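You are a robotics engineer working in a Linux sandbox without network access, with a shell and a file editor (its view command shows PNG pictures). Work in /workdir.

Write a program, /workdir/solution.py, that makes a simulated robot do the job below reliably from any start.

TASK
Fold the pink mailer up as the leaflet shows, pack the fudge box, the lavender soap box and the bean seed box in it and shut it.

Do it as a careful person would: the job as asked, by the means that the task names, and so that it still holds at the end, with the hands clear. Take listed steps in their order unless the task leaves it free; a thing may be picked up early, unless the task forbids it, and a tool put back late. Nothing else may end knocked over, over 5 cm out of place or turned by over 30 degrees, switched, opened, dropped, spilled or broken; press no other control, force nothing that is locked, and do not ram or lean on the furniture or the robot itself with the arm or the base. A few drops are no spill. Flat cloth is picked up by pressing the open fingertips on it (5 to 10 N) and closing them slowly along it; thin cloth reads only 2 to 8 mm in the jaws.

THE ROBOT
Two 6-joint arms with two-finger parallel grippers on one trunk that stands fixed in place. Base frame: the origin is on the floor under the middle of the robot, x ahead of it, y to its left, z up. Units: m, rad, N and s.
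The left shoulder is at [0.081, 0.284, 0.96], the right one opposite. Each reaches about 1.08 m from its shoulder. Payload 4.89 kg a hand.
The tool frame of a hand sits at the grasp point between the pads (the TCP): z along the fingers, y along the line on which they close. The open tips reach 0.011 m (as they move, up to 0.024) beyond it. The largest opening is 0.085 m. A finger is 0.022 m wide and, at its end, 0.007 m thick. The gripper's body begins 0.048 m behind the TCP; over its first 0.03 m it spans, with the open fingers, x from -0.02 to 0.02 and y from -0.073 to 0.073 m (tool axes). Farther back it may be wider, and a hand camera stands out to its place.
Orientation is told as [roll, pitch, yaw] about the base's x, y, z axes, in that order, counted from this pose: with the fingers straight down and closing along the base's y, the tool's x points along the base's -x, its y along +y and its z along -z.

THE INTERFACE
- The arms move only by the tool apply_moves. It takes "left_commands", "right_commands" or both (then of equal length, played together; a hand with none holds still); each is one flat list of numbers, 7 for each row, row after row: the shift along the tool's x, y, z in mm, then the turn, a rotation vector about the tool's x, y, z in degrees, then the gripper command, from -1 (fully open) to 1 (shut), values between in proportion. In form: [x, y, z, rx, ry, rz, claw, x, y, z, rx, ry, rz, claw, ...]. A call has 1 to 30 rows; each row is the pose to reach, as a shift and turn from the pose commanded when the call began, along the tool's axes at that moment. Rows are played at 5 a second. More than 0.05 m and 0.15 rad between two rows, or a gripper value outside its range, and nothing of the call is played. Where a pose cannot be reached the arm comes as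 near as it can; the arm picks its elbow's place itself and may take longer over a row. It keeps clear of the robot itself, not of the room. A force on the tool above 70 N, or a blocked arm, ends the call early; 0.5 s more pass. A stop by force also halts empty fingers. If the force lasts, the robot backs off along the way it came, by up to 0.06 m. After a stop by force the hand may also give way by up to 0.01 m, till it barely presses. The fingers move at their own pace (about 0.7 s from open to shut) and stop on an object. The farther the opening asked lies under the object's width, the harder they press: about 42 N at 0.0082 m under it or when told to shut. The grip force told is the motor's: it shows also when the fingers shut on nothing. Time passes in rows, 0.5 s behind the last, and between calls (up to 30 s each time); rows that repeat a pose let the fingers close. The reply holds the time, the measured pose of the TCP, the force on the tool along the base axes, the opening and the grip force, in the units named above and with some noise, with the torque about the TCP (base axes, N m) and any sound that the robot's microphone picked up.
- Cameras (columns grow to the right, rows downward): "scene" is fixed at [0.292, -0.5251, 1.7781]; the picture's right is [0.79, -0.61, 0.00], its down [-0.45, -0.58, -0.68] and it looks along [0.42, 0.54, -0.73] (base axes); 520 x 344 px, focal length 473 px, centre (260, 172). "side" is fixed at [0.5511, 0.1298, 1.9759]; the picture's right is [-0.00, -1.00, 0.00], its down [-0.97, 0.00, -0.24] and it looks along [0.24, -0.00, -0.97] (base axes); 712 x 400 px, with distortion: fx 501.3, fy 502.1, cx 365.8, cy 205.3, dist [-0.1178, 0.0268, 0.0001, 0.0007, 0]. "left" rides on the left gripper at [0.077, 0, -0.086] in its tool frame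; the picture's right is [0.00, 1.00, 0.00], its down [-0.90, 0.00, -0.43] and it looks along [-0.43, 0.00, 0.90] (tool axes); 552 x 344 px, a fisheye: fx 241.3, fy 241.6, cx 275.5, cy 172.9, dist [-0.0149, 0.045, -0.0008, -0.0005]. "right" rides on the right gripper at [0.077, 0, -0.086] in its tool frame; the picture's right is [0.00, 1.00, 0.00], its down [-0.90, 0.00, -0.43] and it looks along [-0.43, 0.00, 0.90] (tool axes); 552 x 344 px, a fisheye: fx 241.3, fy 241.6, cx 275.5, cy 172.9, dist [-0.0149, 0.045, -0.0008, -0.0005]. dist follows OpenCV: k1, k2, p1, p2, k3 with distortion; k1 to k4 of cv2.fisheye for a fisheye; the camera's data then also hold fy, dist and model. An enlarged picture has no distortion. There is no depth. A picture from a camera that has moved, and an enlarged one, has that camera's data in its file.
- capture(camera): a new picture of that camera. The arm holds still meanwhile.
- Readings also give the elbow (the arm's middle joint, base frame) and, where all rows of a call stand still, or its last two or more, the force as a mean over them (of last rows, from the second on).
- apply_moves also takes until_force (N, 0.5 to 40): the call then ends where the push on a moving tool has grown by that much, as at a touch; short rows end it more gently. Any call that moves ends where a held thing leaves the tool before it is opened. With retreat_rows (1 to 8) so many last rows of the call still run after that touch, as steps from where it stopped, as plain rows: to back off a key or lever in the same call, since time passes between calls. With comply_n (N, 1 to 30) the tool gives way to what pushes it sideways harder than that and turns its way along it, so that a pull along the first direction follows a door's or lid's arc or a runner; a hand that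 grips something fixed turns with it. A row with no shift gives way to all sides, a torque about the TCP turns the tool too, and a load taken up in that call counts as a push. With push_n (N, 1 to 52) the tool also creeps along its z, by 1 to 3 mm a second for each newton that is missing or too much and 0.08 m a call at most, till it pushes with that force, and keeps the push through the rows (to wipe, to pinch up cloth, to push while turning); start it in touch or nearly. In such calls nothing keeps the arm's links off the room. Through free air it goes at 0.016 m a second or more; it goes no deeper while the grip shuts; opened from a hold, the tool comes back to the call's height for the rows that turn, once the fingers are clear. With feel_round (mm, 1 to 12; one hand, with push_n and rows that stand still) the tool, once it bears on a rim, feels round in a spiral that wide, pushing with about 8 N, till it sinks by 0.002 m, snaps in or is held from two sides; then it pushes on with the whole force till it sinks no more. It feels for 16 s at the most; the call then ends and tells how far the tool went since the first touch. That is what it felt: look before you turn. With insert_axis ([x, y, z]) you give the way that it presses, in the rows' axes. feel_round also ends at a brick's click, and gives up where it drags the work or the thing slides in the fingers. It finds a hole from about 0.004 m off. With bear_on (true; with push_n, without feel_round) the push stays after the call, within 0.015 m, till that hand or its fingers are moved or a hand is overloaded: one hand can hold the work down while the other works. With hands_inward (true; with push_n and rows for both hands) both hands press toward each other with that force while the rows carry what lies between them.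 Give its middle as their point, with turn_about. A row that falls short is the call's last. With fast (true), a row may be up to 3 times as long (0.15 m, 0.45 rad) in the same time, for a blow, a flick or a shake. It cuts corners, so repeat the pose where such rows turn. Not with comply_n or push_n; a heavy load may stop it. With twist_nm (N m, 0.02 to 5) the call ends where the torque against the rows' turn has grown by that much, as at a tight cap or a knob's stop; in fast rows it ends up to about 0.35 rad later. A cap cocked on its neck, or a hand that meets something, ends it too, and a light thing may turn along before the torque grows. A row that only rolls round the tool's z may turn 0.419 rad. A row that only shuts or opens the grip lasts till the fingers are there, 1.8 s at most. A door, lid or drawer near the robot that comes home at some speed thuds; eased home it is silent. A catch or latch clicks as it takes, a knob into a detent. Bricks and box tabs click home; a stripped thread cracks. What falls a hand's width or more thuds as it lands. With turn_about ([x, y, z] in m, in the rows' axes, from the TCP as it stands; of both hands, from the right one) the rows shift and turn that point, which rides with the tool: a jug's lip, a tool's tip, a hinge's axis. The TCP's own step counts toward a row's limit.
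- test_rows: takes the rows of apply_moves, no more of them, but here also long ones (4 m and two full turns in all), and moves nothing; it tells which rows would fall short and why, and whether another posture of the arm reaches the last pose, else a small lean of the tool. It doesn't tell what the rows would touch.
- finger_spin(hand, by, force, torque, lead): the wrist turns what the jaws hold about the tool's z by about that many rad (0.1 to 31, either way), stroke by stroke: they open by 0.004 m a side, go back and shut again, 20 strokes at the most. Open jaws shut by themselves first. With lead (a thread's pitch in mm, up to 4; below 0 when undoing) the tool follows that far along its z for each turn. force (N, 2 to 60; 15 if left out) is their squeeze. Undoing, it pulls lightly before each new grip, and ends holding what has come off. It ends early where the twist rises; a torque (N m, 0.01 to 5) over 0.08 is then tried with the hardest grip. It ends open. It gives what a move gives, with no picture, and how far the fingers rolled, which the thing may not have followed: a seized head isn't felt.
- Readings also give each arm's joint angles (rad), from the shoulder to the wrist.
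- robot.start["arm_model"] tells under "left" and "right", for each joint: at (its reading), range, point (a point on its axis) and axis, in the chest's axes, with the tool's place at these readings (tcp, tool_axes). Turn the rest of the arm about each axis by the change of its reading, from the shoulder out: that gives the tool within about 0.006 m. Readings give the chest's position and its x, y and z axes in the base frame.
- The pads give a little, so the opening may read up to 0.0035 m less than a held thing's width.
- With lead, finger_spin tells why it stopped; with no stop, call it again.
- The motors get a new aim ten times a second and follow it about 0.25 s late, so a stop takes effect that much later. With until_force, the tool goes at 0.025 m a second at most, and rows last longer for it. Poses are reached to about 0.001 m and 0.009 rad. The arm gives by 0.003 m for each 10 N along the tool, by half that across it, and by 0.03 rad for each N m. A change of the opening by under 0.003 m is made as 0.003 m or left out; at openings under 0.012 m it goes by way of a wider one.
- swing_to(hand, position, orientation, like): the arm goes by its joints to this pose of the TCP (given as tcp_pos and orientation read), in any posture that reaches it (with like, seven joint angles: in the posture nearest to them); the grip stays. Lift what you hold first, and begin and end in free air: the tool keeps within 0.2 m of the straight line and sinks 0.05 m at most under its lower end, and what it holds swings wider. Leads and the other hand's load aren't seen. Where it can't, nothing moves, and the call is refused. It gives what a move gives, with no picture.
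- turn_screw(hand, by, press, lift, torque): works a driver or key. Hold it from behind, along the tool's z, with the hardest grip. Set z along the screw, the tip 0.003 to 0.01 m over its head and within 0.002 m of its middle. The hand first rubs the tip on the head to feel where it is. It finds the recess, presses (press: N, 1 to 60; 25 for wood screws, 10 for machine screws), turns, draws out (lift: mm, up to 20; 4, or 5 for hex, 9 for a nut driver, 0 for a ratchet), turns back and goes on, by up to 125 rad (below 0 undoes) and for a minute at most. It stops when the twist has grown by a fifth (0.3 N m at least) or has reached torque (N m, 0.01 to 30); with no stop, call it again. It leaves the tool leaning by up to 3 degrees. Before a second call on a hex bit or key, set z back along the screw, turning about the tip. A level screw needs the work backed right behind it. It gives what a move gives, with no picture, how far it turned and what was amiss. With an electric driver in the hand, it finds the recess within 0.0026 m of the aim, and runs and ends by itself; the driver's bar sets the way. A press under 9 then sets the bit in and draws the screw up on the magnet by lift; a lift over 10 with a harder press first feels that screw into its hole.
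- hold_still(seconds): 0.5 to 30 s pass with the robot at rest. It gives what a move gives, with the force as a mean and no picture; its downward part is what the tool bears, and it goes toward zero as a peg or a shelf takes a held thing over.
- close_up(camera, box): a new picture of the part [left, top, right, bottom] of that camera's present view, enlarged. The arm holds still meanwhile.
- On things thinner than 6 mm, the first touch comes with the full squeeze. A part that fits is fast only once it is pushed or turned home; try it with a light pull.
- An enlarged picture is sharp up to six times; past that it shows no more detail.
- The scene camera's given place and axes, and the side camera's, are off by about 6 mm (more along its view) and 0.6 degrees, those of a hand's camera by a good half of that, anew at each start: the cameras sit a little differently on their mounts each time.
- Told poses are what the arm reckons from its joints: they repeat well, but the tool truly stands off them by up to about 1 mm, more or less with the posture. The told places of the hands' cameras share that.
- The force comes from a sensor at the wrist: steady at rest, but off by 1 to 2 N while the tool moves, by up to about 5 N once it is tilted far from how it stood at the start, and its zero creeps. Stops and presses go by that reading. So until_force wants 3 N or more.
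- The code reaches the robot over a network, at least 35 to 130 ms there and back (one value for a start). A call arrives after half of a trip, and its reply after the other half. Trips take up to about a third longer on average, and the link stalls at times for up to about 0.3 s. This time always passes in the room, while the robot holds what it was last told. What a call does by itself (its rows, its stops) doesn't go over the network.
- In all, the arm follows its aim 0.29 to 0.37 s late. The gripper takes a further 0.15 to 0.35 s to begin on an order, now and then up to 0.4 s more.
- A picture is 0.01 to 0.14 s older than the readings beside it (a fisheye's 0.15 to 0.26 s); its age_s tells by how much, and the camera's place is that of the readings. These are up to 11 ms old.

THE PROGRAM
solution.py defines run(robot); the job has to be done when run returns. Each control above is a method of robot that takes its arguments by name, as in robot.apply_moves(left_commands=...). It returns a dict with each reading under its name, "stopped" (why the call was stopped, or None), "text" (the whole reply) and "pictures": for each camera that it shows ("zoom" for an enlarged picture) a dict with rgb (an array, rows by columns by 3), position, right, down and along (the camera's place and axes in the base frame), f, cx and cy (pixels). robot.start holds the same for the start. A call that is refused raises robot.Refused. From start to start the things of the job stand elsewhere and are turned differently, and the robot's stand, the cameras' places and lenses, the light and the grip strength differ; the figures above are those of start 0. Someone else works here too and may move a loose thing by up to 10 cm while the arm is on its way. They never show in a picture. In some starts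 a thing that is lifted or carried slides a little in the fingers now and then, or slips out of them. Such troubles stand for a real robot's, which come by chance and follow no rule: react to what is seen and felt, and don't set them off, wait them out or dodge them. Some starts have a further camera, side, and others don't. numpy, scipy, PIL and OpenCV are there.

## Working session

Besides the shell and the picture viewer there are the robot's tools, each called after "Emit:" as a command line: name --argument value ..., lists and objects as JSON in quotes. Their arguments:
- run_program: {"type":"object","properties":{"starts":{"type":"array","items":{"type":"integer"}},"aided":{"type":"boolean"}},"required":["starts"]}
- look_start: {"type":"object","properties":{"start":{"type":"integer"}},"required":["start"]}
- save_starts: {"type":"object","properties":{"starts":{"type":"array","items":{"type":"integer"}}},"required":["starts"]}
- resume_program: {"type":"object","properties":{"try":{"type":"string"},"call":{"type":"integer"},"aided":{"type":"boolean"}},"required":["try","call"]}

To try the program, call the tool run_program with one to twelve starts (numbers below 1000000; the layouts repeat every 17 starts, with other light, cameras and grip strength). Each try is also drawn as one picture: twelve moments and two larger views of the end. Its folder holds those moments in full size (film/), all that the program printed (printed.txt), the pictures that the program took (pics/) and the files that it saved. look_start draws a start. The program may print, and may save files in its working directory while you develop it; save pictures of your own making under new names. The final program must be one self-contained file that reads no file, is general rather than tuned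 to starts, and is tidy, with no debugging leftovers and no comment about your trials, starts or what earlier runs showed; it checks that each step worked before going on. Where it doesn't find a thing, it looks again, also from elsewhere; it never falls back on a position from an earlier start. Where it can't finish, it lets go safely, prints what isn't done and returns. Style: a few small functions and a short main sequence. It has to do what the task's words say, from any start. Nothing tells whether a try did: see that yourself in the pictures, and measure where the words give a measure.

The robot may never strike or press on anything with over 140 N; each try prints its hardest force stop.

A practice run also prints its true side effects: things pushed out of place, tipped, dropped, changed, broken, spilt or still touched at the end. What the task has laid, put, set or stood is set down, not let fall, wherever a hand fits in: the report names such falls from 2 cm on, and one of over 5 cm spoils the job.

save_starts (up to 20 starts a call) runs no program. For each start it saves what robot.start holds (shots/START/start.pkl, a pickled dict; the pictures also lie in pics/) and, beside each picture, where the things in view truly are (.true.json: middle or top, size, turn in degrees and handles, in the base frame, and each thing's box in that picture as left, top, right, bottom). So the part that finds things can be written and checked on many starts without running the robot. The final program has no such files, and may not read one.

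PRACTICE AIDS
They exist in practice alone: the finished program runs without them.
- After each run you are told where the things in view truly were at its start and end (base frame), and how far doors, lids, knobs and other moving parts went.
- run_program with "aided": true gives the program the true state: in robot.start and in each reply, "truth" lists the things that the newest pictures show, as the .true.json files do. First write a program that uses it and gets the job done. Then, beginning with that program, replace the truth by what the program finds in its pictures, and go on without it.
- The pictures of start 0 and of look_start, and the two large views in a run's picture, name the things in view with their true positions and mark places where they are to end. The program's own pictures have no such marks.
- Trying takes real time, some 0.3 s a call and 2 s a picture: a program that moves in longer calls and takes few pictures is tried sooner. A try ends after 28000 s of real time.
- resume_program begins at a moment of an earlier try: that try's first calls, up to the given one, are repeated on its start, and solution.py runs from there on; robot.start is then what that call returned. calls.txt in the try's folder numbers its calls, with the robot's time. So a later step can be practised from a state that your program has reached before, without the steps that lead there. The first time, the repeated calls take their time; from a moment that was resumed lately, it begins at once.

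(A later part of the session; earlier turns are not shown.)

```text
truly, parts that move: pink mailer left front ear turns from 90 (shut) to 0 (open) degrees: -0 at the start, -20.9 to 152.1 on the way, 89.5 at the end; pink mailer right front ear turns from 90 (shut) to 0 (open) degrees: -0 at the start, -20.9 to 154.3 on the way, 89.5 at the end; pink mailer right inner wall turns from 90 (shut) to 0 (open) degrees: 0 at the start, 0 to 110 on the way, 98.8 at the end; pink mailer right wall top turns from 90 (shut) to 0 (open) degrees: 0 at the start, 0 to 93.1 on the way, 80.5 at the end; pink mailer left wall top turns from 90 (shut) to 0 (open) degrees: 0 at the start, 0 to 99.5 on the way, 83.1 at the end; pink mailer left inner wall turns from 90 (shut) to 0 (open) degrees: 0 at the start, 0 to 107.1 on the way, 96.2 at the end; pink mailer left outer wall turns from 90 (shut) to 0 (open) degrees: -0 at the start, -0 to 90.4 on the way, 89.6 at the end; pink mailer front wall turns from 90 (shut) to 0 (open) degrees: 0 at the start, -1.1 to 143.9 on the way, 89.2 at the end

start 113: the program ran to its end; ended at 699 s after 340 calls; force stops 0; side effects: none; picture: runs/047_start113/film.png
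truly, at the start (base frame, m): pink mailer middle [0.739, 0.022, 0.741], turned -108.0 degrees; fudge box middle [0.779, 0.408, 0.749], turned -71.0 degrees; pink mailer inside top [0.743, 0.021, 0.743], turned -108.0 degrees; lavender soap box middle [0.827, -0.311, 0.749], turned -146.0 degrees; bean seed box middle [0.812, -0.197, 0.749], turned 85.0 degrees; pink mailer right inner wall middle [0.676, -0.166, 0.741], turned to 0.0 degrees (shut 90.0, open 0.0); pink mailer right wall top middle [0.687, -0.134, 0.741], turned to 0.0 degrees (shut 90.0, open 0.0); pink mailer right outer wall middle [0.698, -0.101, 0.741], turned to -0.0 degrees (shut 90.0, open 0.0); pink mailer right front ear middle [0.621, -0.064, 0.741], turned to -0.0 degrees (shut 90.0, open 0.0); pink mailer right back ear middle [0.781, -0.117, 0.741], turned to 0.0 degrees (shut 90.0, open 0.0); pink mailer left front ear middle [0.697, 0.162, 0.741], turned to -0.0 degrees (shut 90.0, open 0.0); pink mailer left inner wall middle [0.802, 0.211, 0.741], turned to 0.0 degrees (shut 90.0, open 0.0); pink mailer left wall top middle [0.791, 0.179, 0.741], turned to 0.0 degrees (shut 90.0, open 0.0); pink mailer left outer wall middle [0.78, 0.146, 0.741], turned to -0.0 degrees (shut 90.0, open 0.0); pink mailer right lid wing middle [0.865, -0.136, 0.741], turned to 0.0 degrees (shut 90.0, open 0.0); pink mailer front wall middle [0.658, 0.049, 0.741], turned to 0.0 degrees (shut 90.0, open 0.0)
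truly, at the end (base frame, m): pink mailer middle [0.66, 0.015, 0.741], turned -88.0 degrees; fudge box middle [0.658, 0.07, 0.752], turned 3.0 degrees; pink mailer inside top [0.664, 0.015, 0.743], turned -88.0 degrees; lavender soap box middle [0.66, -0.037, 0.752], turned -179.0 degrees; bean seed box middle [0.658, 0.016, 0.752], turned 2.0 degrees; pink mailer right wall top middle [0.663, -0.08, 0.805], turned to 80.1 degrees (shut 90.0, open 0.0); pink mailer left wall top middle [0.656, 0.11, 0.805], turned to 80.9 degrees (shut 90.0, open 0.0); pink mailer right outer wall middle [0.664, -0.083, 0.773], turned to 89.6 degrees (shut 90.0, open 0.0); pink mailer left outer wall middle [0.656, 0.113, 0.773], turned to 89.6 degrees (shut 90.0, open 0.0); pink mailer right front ear middle [0.633, -0.081, 0.772], turned to 89.5 degrees (shut 90.0, open 0.0); pink mailer left front ear middle [0.625, 0.109, 0.772], turned to 89.5 degrees (shut 90.0, open 0.0); pink mailer right inner wall middle [0.663, -0.076, 0.775], turned to 99.2 degrees (shut 90.0, open 0.0); pink mailer left inner wall middle [0.656, 0.106, 0.775], turned to 98.4 degrees (shut 90.0, open 0.0); pink mailer right lid wing middle [0.664, -0.067, 0.78], turned to 101.3 degrees (shut 90.0, open 0.0); pink mailer left lid wing middle [0.657, 0.097, 0.78], turned to 101.0 degrees (shut 90.0, open 0.0); pink mailer left back ear middle [0.685, 0.111, 0.771], turned to 89.5 degrees (shut 90.0, open 0.0)
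truly, parts that move: pink mailer right inner wall turns from 90 (shut) to 0 (open) degrees: 0 at the start, 0 to 109.2 on the way, 99.2 at the end; pink mailer right wall top turns from 90 (shut) to 0 (open) degrees: 0 at the start, 0 to 90 on the way, 80.1 at the end; pink mailer right outer wall turns from 90 (shut) to 0 (open) degrees: -0 at the start, -0 to 90.5 on the way, 89.6 at the end; pink mailer right front ear turns from 90 (shut) to 0 (open) degrees: -0 at the start, -17.2 to 153.9 on the way, 89.5 at the end; pink mailer right back ear turns from 90 (shut) to 0 (open) degrees: 0 at the start, -22.3 to 142.8 on the way, 89.5 at the end; pink mailer left front ear turns from 90 (shut) to 0 (open) degrees: -0 at the start, -17.2 to 151.4 on the way, 89.5 at the end; pink mailer left inner wall turns from 90 (shut) to 0 (open) degrees: 0 at the start, 0 to 109 on the way, 98.4 at the end; pink mailer left wall top turns from 90 (shut) to 0 (open) degrees: 0 at the start, 0 to 99.5 on the way, 80.9 at the end
```

```bash
cd /workdir; tail -8 runs/047_start105/calls.txt | cut -c1-400; echo; tail -32 runs/047_start110/calls.txt | cut -c1-200; echo; tail -30 runs/047_start111/calls.txt | cut -c1-200
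```

```text
140 264.8 s apply_moves
141 266.3 s apply_moves
142 273.0 s apply_moves
143 274.9 s apply_moves
144 277.4 s apply_moves
145 278.9 s apply_moves
146 280.4 s apply_moves
147 282.5 s apply_moves

179 374.2 s apply_moves
180 377.1 s apply_moves
181 377.9 s apply_moves
182 380.4 s apply_moves
183 383.5 s apply_moves
184 384.9 s apply_moves
185 385.9 s apply_moves
186 387.0 s apply_moves
187 388.0 s apply_moves
188 389.2 s apply_moves
189 390.9 s apply_moves
190 394.5 s apply_moves
191 397.0 s apply_moves
192 398.4 s apply_moves
193 399.5 s apply_moves
194 400.6 s apply_moves
195 401.6 s apply_moves
196 402.8 s apply_moves
197 404.7 s apply_moves
198 408.3 s apply_moves
199 410.9 s apply_moves
200 412.3 s apply_moves
201 413.4 s apply_moves
202 414.4 s apply_moves
203 415.4 s apply_moves
204 416.7 s apply_moves
205 418.9 s apply_moves
206 420.7 s apply_moves
207 422.7 s apply_moves
208 424.7 s apply_moves
209 425.8 s apply_moves
210 427.6 s apply_moves

152 335.1 s apply_moves
153 338.2 s apply_moves
154 340.7 s apply_moves
155 342.2 s apply_moves
156 343.3 s apply_moves
157 345.0 s apply_moves
158 346.1 s apply_moves
159 347.4 s apply_moves
160 349.1 s apply_moves
161 352.9 s apply_moves
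162 355.4 s apply_moves
163 356.9 s apply_moves
164 358.0 s apply_moves
165 359.2 s apply_moves
166 360.3 s apply_moves
167 361.6 s apply_moves
168 363.3 s apply_moves
169 366.4 s apply_moves
170 369.1 s apply_moves
171 371.2 s apply_moves
172 372.3 s apply_moves
173 374.1 s apply_moves
174 375.2 s apply_moves
175 376.5 s apply_moves
176 378.2 s apply_moves
177 379.9 s apply_moves
178 381.4 s apply_moves
179 383.5 s apply_moves
180 384.6 s apply_moves
181 387.4 s apply_moves
```

View /workdir/runs/047_start105/film.png

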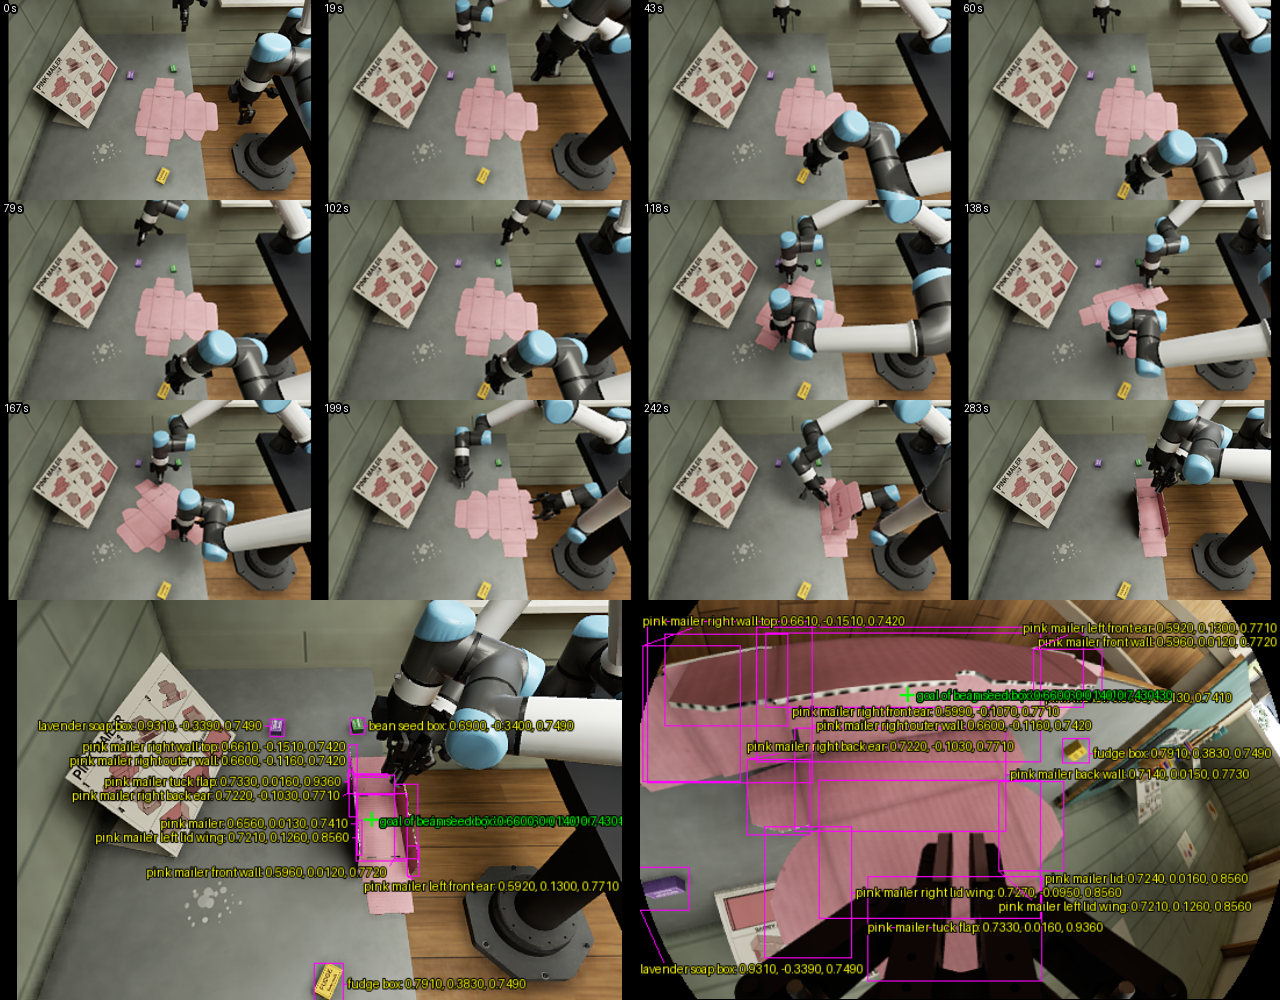

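```bash
cd /workdir; dev/all dbg.py; cat dev/lg
```

```text
#!/bin/bash
# lg <run glob> [grep] [width]
cd /workdir; for d in $(ls -d runs/$1*); do echo "== $d"; cat $d/log.txt 2>/dev/null | grep -vE ' pic |^STATE' | grep -E "${2:-.}" | sed -E 's/\[ +/[/g; s/  +/ /g; s/ \]/]/g; s/ [LR][FB]E=(8[89]|9[01])//g' | cut -c1-${3:-200}; done
```

Emit:
run_program --starts '[105,110,111]' --aided true

```text
start 105: the program ran to its end; ended at 778 s after 369 calls; force stops 0; side effects: none; picture: runs/048_start105/film.png
truly, at the start (base frame, m): pink mailer middle [0.796, 0.007, 0.741], turned 83.0 degrees; fudge box middle [0.794, 0.326, 0.749], turned -117.0 degrees; pink mailer inside top [0.792, 0.008, 0.743], turned 83.0 degrees; lavender soap box middle [0.971, -0.239, 0.749], turned -95.0 degrees; bean seed box middle [0.724, -0.289, 0.749], turned 96.0 degrees; pink mailer right lid wing middle [0.64, 0.136, 0.741], turned to 0.0 degrees (shut 90.0, open 0.0); pink mailer tuck flap middle [0.548, 0.036, 0.741], turned to -0.0 degrees (shut 90.0, open 0.0); pink mailer lid middle [0.628, 0.027, 0.741], turned to -0.0 degrees (shut 90.0, open 0.0); pink mailer right back ear middle [0.726, 0.135, 0.741], turned to 0.0 degrees (shut 90.0, open 0.0); pink mailer left inner wall middle [0.774, -0.191, 0.741], turned to 0.0 degrees (shut 90.0, open 0.0); pink mailer left wall top middle [0.778, -0.157, 0.741], turned to 0.0 degrees (shut 90.0, open 0.0); pink mailer back wall middle [0.711, 0.017, 0.741], turned to -0.0 degrees (shut 90.0, open 0.0); pink mailer left back ear middle [0.699, -0.101, 0.741], turned to 0.0 degrees (shut 90.0, open 0.0); pink mailer left outer wall middle [0.782, -0.122, 0.741], turned to -0.0 degrees (shut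 90.0, open 0.0); pink mailer left lid wing middle [0.615, -0.083, 0.741], turned to 0.0 degrees (shut 90.0, open 0.0); pink mailer right outer wall middle [0.811, 0.136, 0.741], turned to -0.0 degrees (shut 90.0, open 0.0)
truly, at the end (base frame, m): pink mailer middle [0.709, 0.012, 0.741], turned -87.0 degrees; fudge box middle [0.709, 0.065, 0.752], turned -176.0 degrees; pink mailer inside top [0.713, 0.012, 0.743], turned -87.0 degrees; lavender soap box middle [0.709, -0.042, 0.752], turned -178.0 degrees; bean seed box middle [0.709, 0.011, 0.752], turned 3.0 degrees; pink mailer left wall top middle [0.705, 0.107, 0.805], turned to 81.3 degrees (shut 90.0, open 0.0); pink mailer right wall top middle [0.714, -0.083, 0.805], turned to 80.1 degrees (shut 90.0, open 0.0); pink mailer left outer wall middle [0.705, 0.11, 0.773], turned to 89.6 degrees (shut 90.0, open 0.0); pink mailer right outer wall middle [0.714, -0.086, 0.773], turned to 89.6 degrees (shut 90.0, open 0.0); pink mailer left front ear middle [0.675, 0.106, 0.772], turned to 89.5 degrees (shut 90.0, open 0.0); pink mailer right front ear middle [0.684, -0.084, 0.772], turned to 89.5 degrees (shut 90.0, open 0.0); pink mailer left inner wall middle [0.705, 0.103, 0.775], turned to 97.9 degrees (shut 90.0, open 0.0); pink mailer right inner wall middle [0.714, -0.079, 0.775], turned to 99.1 degrees (shut 90.0, open 0.0); pink mailer left lid wing middle [0.707, 0.094, 0.78], turned to 101.2 degrees (shut 90.0, open 0.0); pink mailer right lid wing middle [0.715, -0.07, 0.78], turned to 100.8 degrees (shut 90.0, open 0.0); pink mailer left back ear middle [0.735, 0.108, 0.771], turned to 89.5 degrees (shut 90.0, open 0.0)
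truly, parts that move: pink mailer right lid wing turns from 90 (shut) to 0 (open) degrees: 0 at the start, 0 to 171.3 on the way, 100.8 at the end; pink mailer tuck flap turns from 90 (shut) to 0 (open) degrees: -0 at the start, -0 to 115.2 on the way, 88.1 at the end; pink mailer lid turns from 90 (shut) to 0 (open) degrees: -0 at the start, -43.9 to 91.5 on the way, 91.5 at the end; pink mailer right back ear turns from 90 (shut) to 0 (open) degrees: 0 at the start, -24.5 to 143.1 on the way, 89.5 at the end; pink mailer left inner wall turns from 90 (shut) to 0 (open) degrees: 0 at the start, -0.4 to 109.6 on the way, 97.9 at the end; pink mailer left wall top turns from 90 (shut) to 0 (open) degrees: 0 at the start, -0.5 to 99.4 on the way, 81.3 at the end; pink mailer back wall turns from 90 (shut) to 0 (open) degrees: -0 at the start, -0.5 to 145.2 on the way, 90.9 at the end; pink mailer left back ear turns from 90 (shut) to 0 (open) degrees: 0 at the start, -24.5 to 145.4 on the way, 89.5 at the end

start 110: the program ran to its end; ended at 429 s after 209 calls; force stops 0; side effects: none; picture: runs/048_start110/film.png
truly, at the start (base frame, m): pink mailer middle [0.778, -0.01, 0.741], turned 137.0 degrees; fudge box middle [0.734, 0.336, 0.749], turned 85.0 degrees; pink mailer inside top [0.775, -0.013, 0.743], turned 137.0 degrees; lavender soap box middle [0.728, -0.367, 0.749], turned 162.0 degrees; bean seed box middle [0.975, -0.235, 0.749], turned -51.0 degrees; pink mailer right inner wall middle [0.632, 0.126, 0.741], turned to 0.0 degrees (shut 90.0, open 0.0); pink mailer tuck flap middle [0.608, -0.193, 0.741], turned to -0.0 degrees (shut 90.0, open 0.0); pink mailer right wall top middle [0.657, 0.102, 0.741], turned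 to 0.0 degrees (shut 90.0, open 0.0); pink mailer right outer wall middle [0.683, 0.079, 0.741], turned to -0.0 degrees (shut 90.0, open 0.0); pink mailer right lid wing middle [0.582, -0.059, 0.741], turned to 0.0 degrees (shut 90.0, open 0.0); pink mailer lid middle [0.663, -0.134, 0.741], turned to -0.0 degrees (shut 90.0, open 0.0); pink mailer right back ear middle [0.634, 0.009, 0.741], turned to 0.0 degrees (shut 90.0, open 0.0); pink mailer right front ear middle [0.749, 0.133, 0.741], turned to -0.0 degrees (shut 90.0, open 0.0); pink mailer left lid wing middle [0.743, -0.209, 0.741], turned to 0.0 degrees (shut 90.0, open 0.0); pink mailer back wall middle [0.72, -0.073, 0.741], turned to -0.0 degrees (shut 90.0, open 0.0); pink mailer front wall middle [0.836, 0.052, 0.741], turned to 0.0 degrees (shut 90.0, open 0.0)
truly, at the end (base frame, m): pink mailer middle [0.65, 0.016, 0.742], turned -89.0 degrees; fudge box middle [0.73, 0.381, 0.749], turned 85.0 degrees; pink mailer inside top [0.654, 0.016, 0.743], turned -89.0 degrees; lavender soap box middle [0.728, -0.367, 0.749], turned 162.0 degrees; bean seed box middle [0.91, -0.32, 0.749], turned -51.0 degrees; pink mailer tuck flap middle [0.728, 0.017, 0.936], turned to 1.2 degrees (shut 90.0, open 0.0); pink mailer left lid wing middle [0.718, 0.127, 0.856], turned to 0.5 degrees (shut 90.0, open 0.0); pink mailer right lid wing middle [0.72, -0.093, 0.856], turned to 0.1 degrees (shut 90.0, open 0.0); pink mailer lid middle [0.719, 0.017, 0.856], turned to 1.1 degrees (shut 90.0, open 0.0); pink mailer right inner wall middle [0.651, -0.092, 0.807], turned to 70.5 degrees (shut 90.0, open 0.0); pink mailer right wall top middle [0.652, -0.121, 0.794], turned to 39.5 degrees (shut 90.0, open 0.0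); pink mailer left front ear middle [0.616, 0.113, 0.774], turned to 84.8 degrees (shut 90.0, open 0.0); pink mailer left back ear middle [0.684, 0.115, 0.775], turned to 81.8 degrees (shut 90.0, open 0.0); pink mailer right back ear middle [0.686, -0.082, 0.775], turned to 80.9 degrees (shut 90.0, open 0.0); pink mailer right front ear middle [0.618, -0.081, 0.774], turned to 87.1 degrees (shut 90.0, open 0.0); pink mailer right outer wall middle [0.651, -0.102, 0.766], turned to 51.6 degrees (shut 90.0, open 0.0)
truly, parts that move: pink mailer right inner wall turns from 90 (shut) to 0 (open) degrees: 0 at the start, -0.1 to 119 on the way, 70.5 at the end; pink mailer tuck flap turns from 90 (shut) to 0 (open) degrees: -0 at the start, -0 to 2.3 on the way, 1.2 at the end; pink mailer right wall top turns from 90 (shut) to 0 (open) degrees: 0 at the start, -0.3 to 70.3 on the way, 39.5 at the end; pink mailer right outer wall turns from 90 (shut) to 0 (open) degrees: -0 at the start, -1.9 to 90.4 on the way, 51.6 at the end; pink mailer right lid wing turns from 90 (shut) to 0 (open) degrees: 0 at the start, 0 to 0.2 on the way, 0.1 at the end; pink mailer lid turns from 90 (shut) to 0 (open) degrees: -0 at the start, -10.2 to 8.9 on the way, 1.1 at the end; pink mailer right back ear turns from 90 (shut) to 0 (open) degrees: 0 at the start, -22.8 to 143.9 on the way, 80.9 at the end; pink mailer right front ear turns from 90 (shut) to 0 (open) degrees: -0 at the start, -17.2 to 152.5 on the way, 87.1 at the end
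Stopped: the right tabs did not lock. Not done: folding the tray, folding the lid's flaps, packing, shutting the lid.

start 111: the program ran to its end; ended at 385 s after 182 calls; force stops 1, the hardest at 70 N; side effects: none; picture: runs/048_start111/film.png
truly, at the start (base frame, m): pink mailer middle [0.746, -0.017, 0.741], turned -111.0 degrees; fudge box middle [0.798, 0.297, 0.749], turned 103.0 degrees; pink mailer inside top [0.749, -0.018, 0.743], turned -111.0 degrees; lavender soap box middle [0.878, -0.399, 0.749], turned -107.0 degrees; bean seed box middle [0.7, -0.398, 0.749], turned -130.0 degrees; pink mailer left front ear middle [0.71, 0.124, 0.741], turned to -0.0 degrees (shut 90.0, open 0.0); pink mailer front wall middle [0.666, 0.014, 0.741], turned to 0.0 degrees (shut 90.0, open 0.0); pink mailer right inner wall middle [0.674, -0.203, 0.741], turned to 0.0 degrees (shut 90.0, open 0.0); pink mailer right wall top middle [0.686, -0.171, 0.741], turned to 0.0 degrees (shut 90.0, open 0.0); pink mailer left outer wall middle [0.792, 0.104, 0.741], turned to -0.0 degrees (shut 90.0, open 0.0); pink mailer left wall top middle [0.805, 0.137, 0.741], turned to 0.0 degrees (shut 90.0, open 0.0); pink mailer right back ear middle [0.781, -0.158, 0.741], turned to 0.0 degrees (shut 90.0, open 0.0); pink mailer right outer wall middle [0.699, -0.138, 0.741], turned to -0.0 degrees (shut 90.0, open 0.0); pink mailer right front ear middle [0.624, -0.097, 0.741], turned to -0.0 degrees (shut 90.0, open 0.0); pink mailer left inner wall middle [0.817, 0.169, 0.741], turned to 0.0 degrees (shut 90.0, open 0.0); pink mailer right lid wing middle [0.864, -0.181, 0.741], turned to 0.0 degrees (shut 90.0, open 0.0)
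truly, at the end (base frame, m): pink mailer middle [0.604, 0.015, 0.742], turned -89.0 degrees; fudge box middle [0.83, 0.341, 0.749], turned 103.0 degrees; pink mailer inside top [0.608, 0.015, 0.743], turned -89.0 degrees; lavender soap box middle [0.878, -0.399, 0.749], turned -107.0 degrees; bean seed box middle [0.7, -0.398, 0.749], turned -130.0 degrees; pink mailer tuck flap middle [0.681, 0.016, 0.936], turned to 1.2 degrees (shut 90.0, open 0.0); pink mailer left lid wing middle [0.67, 0.126, 0.856], turned to 0.0 degrees (shut 90.0, open 0.0); pink mailer right lid wing middle [0.674, -0.094, 0.856], turned to 0.0 degrees (shut 90.0, open 0.0); pink mailer lid middle [0.672, 0.016, 0.856], turned to 1.1 degrees (shut 90.0, open 0.0); pink mailer right inner wall middle [0.605, -0.093, 0.807], turned to 69.3 degrees (shut 90.0, open 0.0); pink mailer right wall top middle [0.606, -0.122, 0.794], turned to 41.0 degrees (shut 90.0, open 0.0); pink mailer left front ear middle [0.569, 0.111, 0.774], turned to 86.2 degrees (shut 90.0, open 0.0); pink mailer left back ear middle [0.636, 0.113, 0.775], turned to 82.7 degrees (shut 90.0, open 0.0); pink mailer right front ear middle [0.572, -0.081, 0.774], turned to 88.4 degrees (shut 90.0, open 0.0); pink mailer right back ear middle [0.64, -0.083, 0.775], turned to 80.4 degrees (shut 90.0, open 0.0); pink mailer right outer wall middle [0.606, -0.103, 0.766], turned to 51.6 degrees (shut 90.0, open 0.0)
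truly, parts that move: pink mailer left front ear turns from 90 (shut) to 0 (open) degrees: -0 at the start, -17.1 to 154.7 on the way, 86.2 at the end; pink mailer front wall turns from 90 (shut) to 0 (open) degrees: 0 at the start, -1 to 142.5 on the way, 84.9 at the end; pink mailer right inner wall turns from 90 (shut) to 0 (open) degrees: 0 at the start, 0 to 117 on the way, 69.3 at the end; pink mailer right wall top turns from 90 (shut) to 0 (open) degrees: 0 at the start, 0 to 71.9 on the way, 41 at the end; pink mailer left outer wall turns from 90 (shut) to 0 (open) degrees: -0 at the start, -0 to 0.2 on the way, -0 at the end; pink mailer left wall top turns from 90 (shut) to 0 (open) degrees: 0 at the start, 0 to 0.8 on the way, 0.8 at the end; pink mailer right back ear turns from 90 (shut) to 0 (open) degrees: 0 at the start, -26.4 to 140.6 on the way, 80.4 at the end; pink mailer right outer wall turns from 90 (shut) to 0 (open) degrees: -0 at the start, -0 to 90.3 on the way, 51.6 at the end
Stopped: the right tabs did not lock. Not done: folding the tray, folding the lid's flaps, packing, shutting the lid.
```

```bash
cd /workdir; for s in 110 111; do dev/lg 048_start$s "roll_side|raise_side|hold_down|SEE find_mailer" 230 | tail -32 | sed -E 's/ (L|R)(F|B)E=[0-9]+//g; s/ (BW|FW|TF|L)=-?[0-9]+//g'; done
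```

```text
#173 raise_side:807<fold_tray t=358 | l [-99.4 -7.6 2.3] F[0.4 -5.5 25.8] op74.4 | r [201.7 -39.5 -31.2] F[1.7 0.1 1.] | box[0.6 -0.1 0.5]
#174 fold:707<raise_side t=363 | l [-99.6 -7. 2.] F[0.5 -3.4 25.1] op74.4 | r [123.9 -40.1 104.3] F[2.7 0.9 0.7] | box[-0.4 1.9 0.5] RIW=4 RWT=5 ROW=80
#175 fold:708<raise_side t=364 | l [-99.6 -7. 2.] F[0.4 -3.6 24.9] op74.4 | box[-0.4 1.9 0.5] RIW=4 RWT=5 ROW=80
#176 fold:709<raise_side t=367 | l [-99.6 -7. 2.] F[0.3 -3.1 24.5] op74.4 | r [239.9 -90. 58.7] F[1.4 1. 1.] | box[-0.4 1.9 0.5] ROW=80
#177 raise_side:810<fold_tray t=370 | l [-99.4 -6.9 2.] F[0.6 -3.3 25.] op74.4 | r [206.4 0.7 36.3] F[-2.1 -0.3 0.7] | box[0.6 1.9 0.5] ROW=39
#178 raise_side:811<fold_tray t=374 | l [-99.3 -6.9 2.] F[-0.6 -3. 24.6] op74.4 | r [113.2 0.2 111.3] F[0.8 -0.2 0.6] | box[0.6 1.9 0.5] RIW=4 RWT=5 ROW=86
#179 roll_side:825<fold_tray t=378 | l [-99.3 -6.8 2.] F[-0.4 -2.6 24.7] op74.4 | r [84.7 0.4 75.8] F[-0.5 0. 2.9] op60.7 | box[0.6 1.9 0.5] RIW=16 RWT=63 ROW=90
#180 roll_side:826<fold_tray t=380 | l [-99.3 -6.8 2.] F[-0.4 -2.6 24.6] op74.4 | r [78.3 0.2 40.1] F[1.6 0.3 3.7] op42.7 | box[0.6 1.9 0.5] RIW=58 RWT=69 ROW=90
#181 roll_side:829<fold_tray t=383 | l [-99.3 -6.8 1.9] F[-0.7 -2.5 24.7] op74.4 | r [84.6 0. 9.4] F[-0.6 0. 1.4] op31.9 | box[0.6 1.9 0.5] RIW=88 RWT=70 ROW=90
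#182 roll_side:830<fold_tray t=385 | l [-99.3 -6.8 1.9] F[-0.6 -2.7 24.6] op74.4 | r [95.2 0.2 11.6] F[-1.1 -0.2 -2.1] op9.6 | box[0.6 1.9 0.5] RIW=112 RWT=68 ROW=90
#183 roll_side:833<fold_tray t=387 | l [-99.4 -6.8 2.] F[-0.6 -1.9 23.8] op74.4 | r [95.1 -0. 10.8] F[1.3 -3. 12.8] op9.6 | box[0.6 1.9 0.5] RIW=111 RWT=69 ROW=90
#184 roll_side:833<fold_tray t=388 | l [-99.4 -6.8 2.] F[-0.6 -1.7 23.9] op74.4 | r [95.1 1.1 5.9] F[0.9 -1.6 14.1] op9.1 | box[0.6 1.9 0.5] RIW=111 RWT=69 ROW=90
#185 roll_side:833<fold_tray t=389 | l [-99.4 -6.7 2.] F[-0.6 -1.4 23.9] op74.4 | r [95.1 1.3 2.4] F[2.4 -0.3 16.1] op9.1 | box[0.6 1.9 0.5] RIW=110 RWT=70 ROW=90
#186 roll_side:833<fold_tray t=390 | l [-99.4 -6.7 2.] F[-0.6 -1. 23.3] op74.4 | r [95.1 1.3 2.2] F[4. -2.9 24.3] op9.1 | box[0.6 1.9 0.5] RIW=110 RWT=70 ROW=90
#187 roll_side:835<fold_tray t=391 | l [-99.3 -6.7 1.9] F[-0.6 -2.5 24.5] op74.4 | r [95.2 1.2 2.2] F[1.1 2.9 3.] op9.1 | box[0.6 1.9 0.5] RIW=110 RWT=70 ROW=90
#188 roll_side:838<fold_tray t=393 | l [-99.3 -6.7 1.9] F[-0.4 -2.3 24.2] op74.4 | r [85.4 0.3 4.9] F[0.9 0.1 1.] op31.7 | box[0.6 1.9 0.5] RIW=100 RWT=59 ROW=90
#189 roll_side:829<fold_tray t=396 | l [-99.5 -6.7 1.9] F[-1.2 -2.7 24.1] op74.9 | r [85.4 0.1 9.8] F[0.4 0.3 1.5] op31.9 | box[0.6 1.9 0.5] RIW=100 RWT=59 ROW=89
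#190 roll_side:830<fold_tray t=398 | l [-99.5 -6.6 1.9] F[-1.3 -2.6 23.8] op74.9 | r [95.1 -0.1 11.7] F[-0.2 -0.4 -1.6] op9.1 | box[0.6 1.9 0.5] RIW=117 RWT=62 ROW=90
#191 roll_side:833<fold_tray t=400 | l [-99.5 -6.6 1.9] F[-1.1 -1.6 23.4] op74.9 | r [95.2 0.9 9.1] F[1.6 -2.3 10.4] op9.1 | box[0.6 1.9 0.5] RIW=117 RWT=63 ROW=90
#192 roll_side:833<fold_tray t=401 | l [-99.5 -6.6 1.8] F[-1.1 -2. 23.6] op74.4 | r [95.4 1.4 4.9] F[2.9 -0.9 10.9] op9.1 | box[0.6 1.9 0.5] RIW=116 RWT=63 ROW=90
#193 roll_side:833<fold_tray t=402 | l [-99.5 -6.6 1.8] F[-1. -1.4 23.2] op74.4 | r [95.2 1.5 2.3] F[3. -1.1 17.2] op9.1 | box[0.6 1.9 0.5] RIW=116 RWT=64 ROW=90
#194 roll_side:833<fold_tray t=403 | l [-99.5 -6.6 1.9] F[-1.1 -1. 22.7] op74.4 | r [95.2 1.5 2.1] F[4.5 -3.4 24.4] op9.1 | box[0.6 1.9 0.5] RIW=116 RWT=64 ROW=90
#195 roll_side:835<fold_tray t=404 | l [-99.5 -6.6 1.8] F[-1. -2.3 23.8] op74.9 | r [95.3 1.3 2.2] F[1.5 2.6 3.] op9.1 | box[0.6 1.9 0.5] RIW=116 RWT=64 ROW=90
#196 roll_side:838<fold_tray t=406 | l [-99.5 -6.6 1.8] F[-1. -2.2 23.7] op74.9 | r [85.1 0.1 4.5] F[1.8 1. 1.1] op31.2 | box[0.6 0.9 0.5] RIW=102 RWT=57 ROW=90
#197 roll_side:829<fold_tray t=409 | l [-99.7 -6.5 1.6] F[-1.3 -1.9 23.5] op74.9 | r [85. 0.4 9.6] F[0.8 0.6 2.2] op30.0 | box[0.6 0.9 0.5] RIW=102 RWT=57 ROW=90
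#198 roll_side:830<fold_tray t=411 | l [-99.6 -6.3 1.8] F[-1.1 -1.6 23.6] op74.9 | r [95.3 0.1 11.8] F[0.7 -1.1 -1.8] op9.1 | box[0.6 1.9 0.5] RIW=119 RWT=61 ROW=90
#199 roll_side:833<fold_tray t=412 | l [-99.8 -6.3 1.8] F[-0.9 -1.1 22.8] op74.9 | r [95.3 0.5 9.4] F[2.2 -2.3 11.1] op9.1 | box[0.6 1.9 0.5] RIW=118 RWT=61 ROW=90
#200 roll_side:833<fold_tray t=414 | l [-99.8 -6.3 1.8] F[-1.2 -1. 23.] op74.9 | r [95.4 1.3 5.3] F[2.1 -2. 11.8] op9.1 | box[0.6 1.9 0.5] RIW=118 RWT=62 ROW=90
#201 roll_side:833<fold_tray t=415 | l [-99.8 -6.3 1.8] F[-1.3 -0.9 22.8] op74.9 | r [95.3 1.4 2.3] F[3.7 -0.8 15.8] op9.1 | box[0.6 1.9 0.5] RIW=117 RWT=62 ROW=90
#202 roll_side:833<fold_tray t=416 | l [-99.8 -6.3 1.8] F[-1.2 -0.1 22.1] op74.4 | r [95.4 1.4 2.1] F[5.3 -3.4 24.6] op9.1 | box[0.6 1.9 0.5] RIW=117 RWT=62 ROW=90
#203 roll_side:835<fold_tray t=417 | l [-99.8 -6.3 1.7] F[-1.3 -1.5 23.1] op74.9 | r [95.3 1.3 2.2] F[2.4 2.7 3.1] op9.1 | box[0.6 1.9 0.5] RIW=117 RWT=62 ROW=90
#204 roll_side:838<fold_tray t=418 | l [-99.7 -6.3 1.7] F[-1. -1.7 23.3] op74.9 | r [85.2 0.3 4.5] F[1.3 0.5 0.1] op31.2 | box[0.6 0.9 0.5] RIW=102 RWT=56 ROW=90
#146 fold:707<raise_side t=315 | l [-99.7 -7.3 2.1] F[0.3 -2.6 27.2] op73.1 | r [123.4 -41.5 105.3] F[-0.5 -2.6 -1.9] | box[-0.4 5.8 1.3] RIW=4 RWT=5 ROW=77
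#147 fold:708<raise_side t=317 | l [-99.7 -7.3 2.1] F[0. -3. 27.1] op73.1 | box[-0.4 5.8 1.3] RIW=4 RWT=5 ROW=77
#148 fold:709<raise_side t=320 | l [-99.8 -7.3 2.1] F[-0.1 -2.6 26.9] op73.1 | r [239.8 -90.8 60.9] F[-1.6 -0.8 -0.7] | box[-0.4 5.8 1.3] ROW=77
#149 raise_side:810<fold_tray t=323 | l [-99.6 -7.2 2.1] F[1.2 -2.5 26.8] op73.1 | r [205.8 -0.7 38.1] F[0.1 0.3 0.7] | box[-0.4 5.8 1.3] ROW=37
#150 raise_side:811<fold_tray t=328 | l [-99.5 -7.1 2.1] F[-0.4 -3.2 26.4] op73.1 | r [113.2 -1.1 113.2] F[0.2 0.6 0.] | box[-0.4 5.8 1.3] RIW=4 RWT=5 ROW=85
#151 roll_side:825<fold_tray t=331 | l [-99.5 -7.1 2.1] F[-0.3 -3.1 26.1] op73.1 | r [85.1 -0.5 75.7] F[-1.3 1.2 2.2] op60.9 | box[-0.4 5.8 1.3] RIW=17 RWT=63 ROW=90
#152 roll_side:826<fold_tray t=334 | l [-99.8 -6.9 3.] F[0.6 -0.8 4.9] op69.6 | r [78.1 -0.2 40.5] F[0. 1. 0.3] op41.5 STOP row 9 (right hand): LEFT | box[-0.4 5.8 1.3] RIW=60 RWT=68 ROW=90
#153 roll_side:826<fold_tray t=336 | l [-99.5 -6.9 2.1] F[-0.2 -5.4 32.] op73.9 | r [78.1 -0.1 40.5] F[0.4 -0.9 1.2] op41.5 | box[-0.4 5.8 1.3] RIW=60 RWT=68 ROW=90
#154 roll_side:829<fold_tray t=338 | l [-99.5 -6.8 2.2] F[-0.7 -5.2 31.8] op73.7 | r [85.4 -0.1 9.4] F[-1.1 0.8 1.1] op31.6 | box[-0.4 5.8 1.3] RIW=88 RWT=71 ROW=90
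#155 roll_side:830<fold_tray t=342 | l [-99.5 -6.7 2.2] F[-0.4 -4.8 31.7] op73.7 | r [94.6 -0.3 11.6] F[-2.3 -1.8 -1.6] op9.6 | box[-0.4 5.8 1.3] RIW=111 RWT=69 ROW=90
#156 roll_side:833<fold_tray t=343 | l [-99.6 -6.7 2.1] F[-0.3 -4.4 31.] op73.1 | r [94.6 -0.2 11.5] F[1.5 -3.3 16.3] op9.6 | box[-0.4 5.8 1.3] RIW=111 RWT=69 ROW=90
#157 roll_side:833<fold_tray t=344 | l [-99.6 -6.7 2.1] F[-0.3 -3.8 31.1] op73.1 | r [94.6 0.5 8.6] F[1.5 -3. 19.6] op9.6 | box[-0.4 5.8 1.3] RIW=110 RWT=70 ROW=90
#158 roll_side:833<fold_tray t=345 | l [-99.6 -6.7 2.1] F[-0.3 -3.8 31.1] op73.1 | r [94.7 1.3 3.] F[0.8 -1.4 20.1] op9.6 | box[-0.4 5.8 1.3] RIW=109 RWT=71 ROW=90
#159 roll_side:833<fold_tray t=346 | l [-99.6 -6.7 2.1] F[-0.6 -3.6 30.5] op73.1 | r [94.4 1.3 2.1] F[1.7 -3.8 27.1] op9.6 | box[-0.4 5.8 1.3] RIW=108 RWT=72 ROW=90
#160 roll_side:835<fold_tray t=348 | l [-99.5 -6.6 2.] F[-0.9 -4.8 31.6] op73.1 | r [94.4 1.3 2.1] F[-1. 2.3 5.1] op9.6 | box[-0.4 5.8 1.3] RIW=108 RWT=72 ROW=90
#161 roll_side:838<fold_tray t=349 | l [-99.5 -6.6 2.2] F[-0.5 -4.8 32.] op73.7 | r [85.1 0.3 4.1] F[0. 0.1 -0.3] op31.3 | box[-0.4 4.8 0.3] RIW=108 RWT=70 ROW=90
#162 roll_side:829<fold_tray t=352 | l [-99.5 -6.5 2.2] F[-0.4 -4.3 31.5] op73.7 | r [84.9 -0.2 9.6] F[-0.4 0.8 0.9] op31.6 | box[-0.4 4.8 0.3] RIW=98 RWT=61 ROW=89
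#163 roll_side:830<fold_tray t=355 | l [-99.4 -6.4 2.2] F[-0.5 -4.1 31.4] op73.7 | r [94.5 -0. 11.6] F[0. -1.1 -3.2] op9.6 | box[-0.4 5.8 0.3] RIW=116 RWT=64 ROW=90
#164 roll_side:833<fold_tray t=357 | l [-99.5 -6.4 2.] F[-0.7 -3.2 30.8] op73.1 | r [94.7 0. 10.8] F[1.4 -2.6 13.6] op9.6 | box[-0.4 5.8 0.3] RIW=115 RWT=64 ROW=90
#165 roll_side:833<fold_tray t=358 | l [-99.5 -6.4 2.] F[-0.6 -3.4 30.6] op73.1 | r [94.6 0.9 7.6] F[2.5 -3.2 18.5] op9.6 | box[-0.4 5.8 0.3] RIW=114 RWT=66 ROW=90
#166 roll_side:833<fold_tray t=359 | l [-99.6 -6.4 2.] F[-0.2 -3.1 31.] op73.1 | r [94.9 1.5 2.6] F[2.4 -1.1 19.2] op9.6 | box[-0.4 5.8 0.3] RIW=113 RWT=67 ROW=90
#167 roll_side:833<fold_tray t=360 | l [-99.6 -6.4 2.1] F[-0.6 -2.5 30.3] op73.1 | r [94.8 1.5 2.2] F[3.4 -3.7 28.] op9.6 | box[-0.4 5.8 0.3] RIW=112 RWT=68 ROW=90
#168 roll_side:835<fold_tray t=361 | l [-99.5 -6.3 2.4] F[-0.5 -3.8 31.3] op73.7 | r [94.9 1.5 2.2] F[0.2 2.5 5.5] op9.6 | box[-0.4 5.8 0.3] RIW=112 RWT=68 ROW=90
#169 roll_side:838<fold_tray t=363 | l [-99.5 -6.3 2.4] F[-0.5 -3.7 31.3] op73.7 | r [85.1 0.1 4.2] F[0.7 1. 0.1] op31.6 | box[-0.4 4.8 0.3] RIW=100 RWT=59 ROW=90
#170 roll_side:829<fold_tray t=366 | l [-99.5 -6.3 2.3] F[-0.9 -3.6 30.9] op73.7 | r [85.5 -0.1 9.4] F[-0.2 0.5 1.] op30.7 | box[-0.4 4.8 0.3] RIW=101 RWT=59 ROW=89
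#171 roll_side:830<fold_tray t=368 | l [-99.5 -6.1 2.3] F[-0.3 -3.4 31.1] op73.7 | r [94.6 -0.1 10.9] F[0.5 -0.9 -0.5] op9.6 | box[-0.4 4.8 0.3] RIW=117 RWT=63 ROW=90
#172 roll_side:833<fold_tray t=370 | l [-99.6 -6.1 2.1] F[-0.2 -2.5 30.5] op73.1 | r [94.7 0.2 10.2] F[1.4 -2.7 13.2] op9.6 | box[-0.4 5.8 0.3] RIW=116 RWT=63 ROW=90
#173 roll_side:833<fold_tray t=371 | l [-99.6 -6.1 2.1] F[-0.6 -2.4 30.3] op73.1 | r [94.6 1.2 5.7] F[1.6 -1.8 14.4] op9.6 | box[-0.4 5.8 0.3] RIW=115 RWT=64 ROW=90
#174 roll_side:833<fold_tray t=372 | l [-99.6 -6.1 2.2] F[-0.5 -2.2 30.3] op73.1 | r [94.9 1.3 2.4] F[2. -1.7 18.4] op9.6 | box[-0.4 5.8 0.3] RIW=114 RWT=65 ROW=90
#175 roll_side:833<fold_tray t=373 | l [-99.6 -6.1 2.2] F[-0.7 -1.7 30.1] op73.1 | r [94.9 1.3 2.2] F[3.4 -4.6 28.1] op9.6 | box[-0.4 5.8 0.3] RIW=114 RWT=66 ROW=90
#176 roll_side:835<fold_tray t=375 | l [-99.5 -6.1 2.3] F[-0.8 -3.2 30.7] op73.7 | r [94.9 1.4 2.2] F[0.3 1.5 5.1] op9.6 | box[-0.4 5.8 0.3] RIW=114 RWT=66 ROW=90
#177 roll_side:838<fold_tray t=376 | l [-99.5 -6.1 2.3] F[-0.8 -3. 31.] op73.7 | r [85.1 -0.3 4.4] F[0.2 1.1 0.1] op31.6 | box[-0.4 4.8 0.3] RIW=100 RWT=59 ROW=90
```

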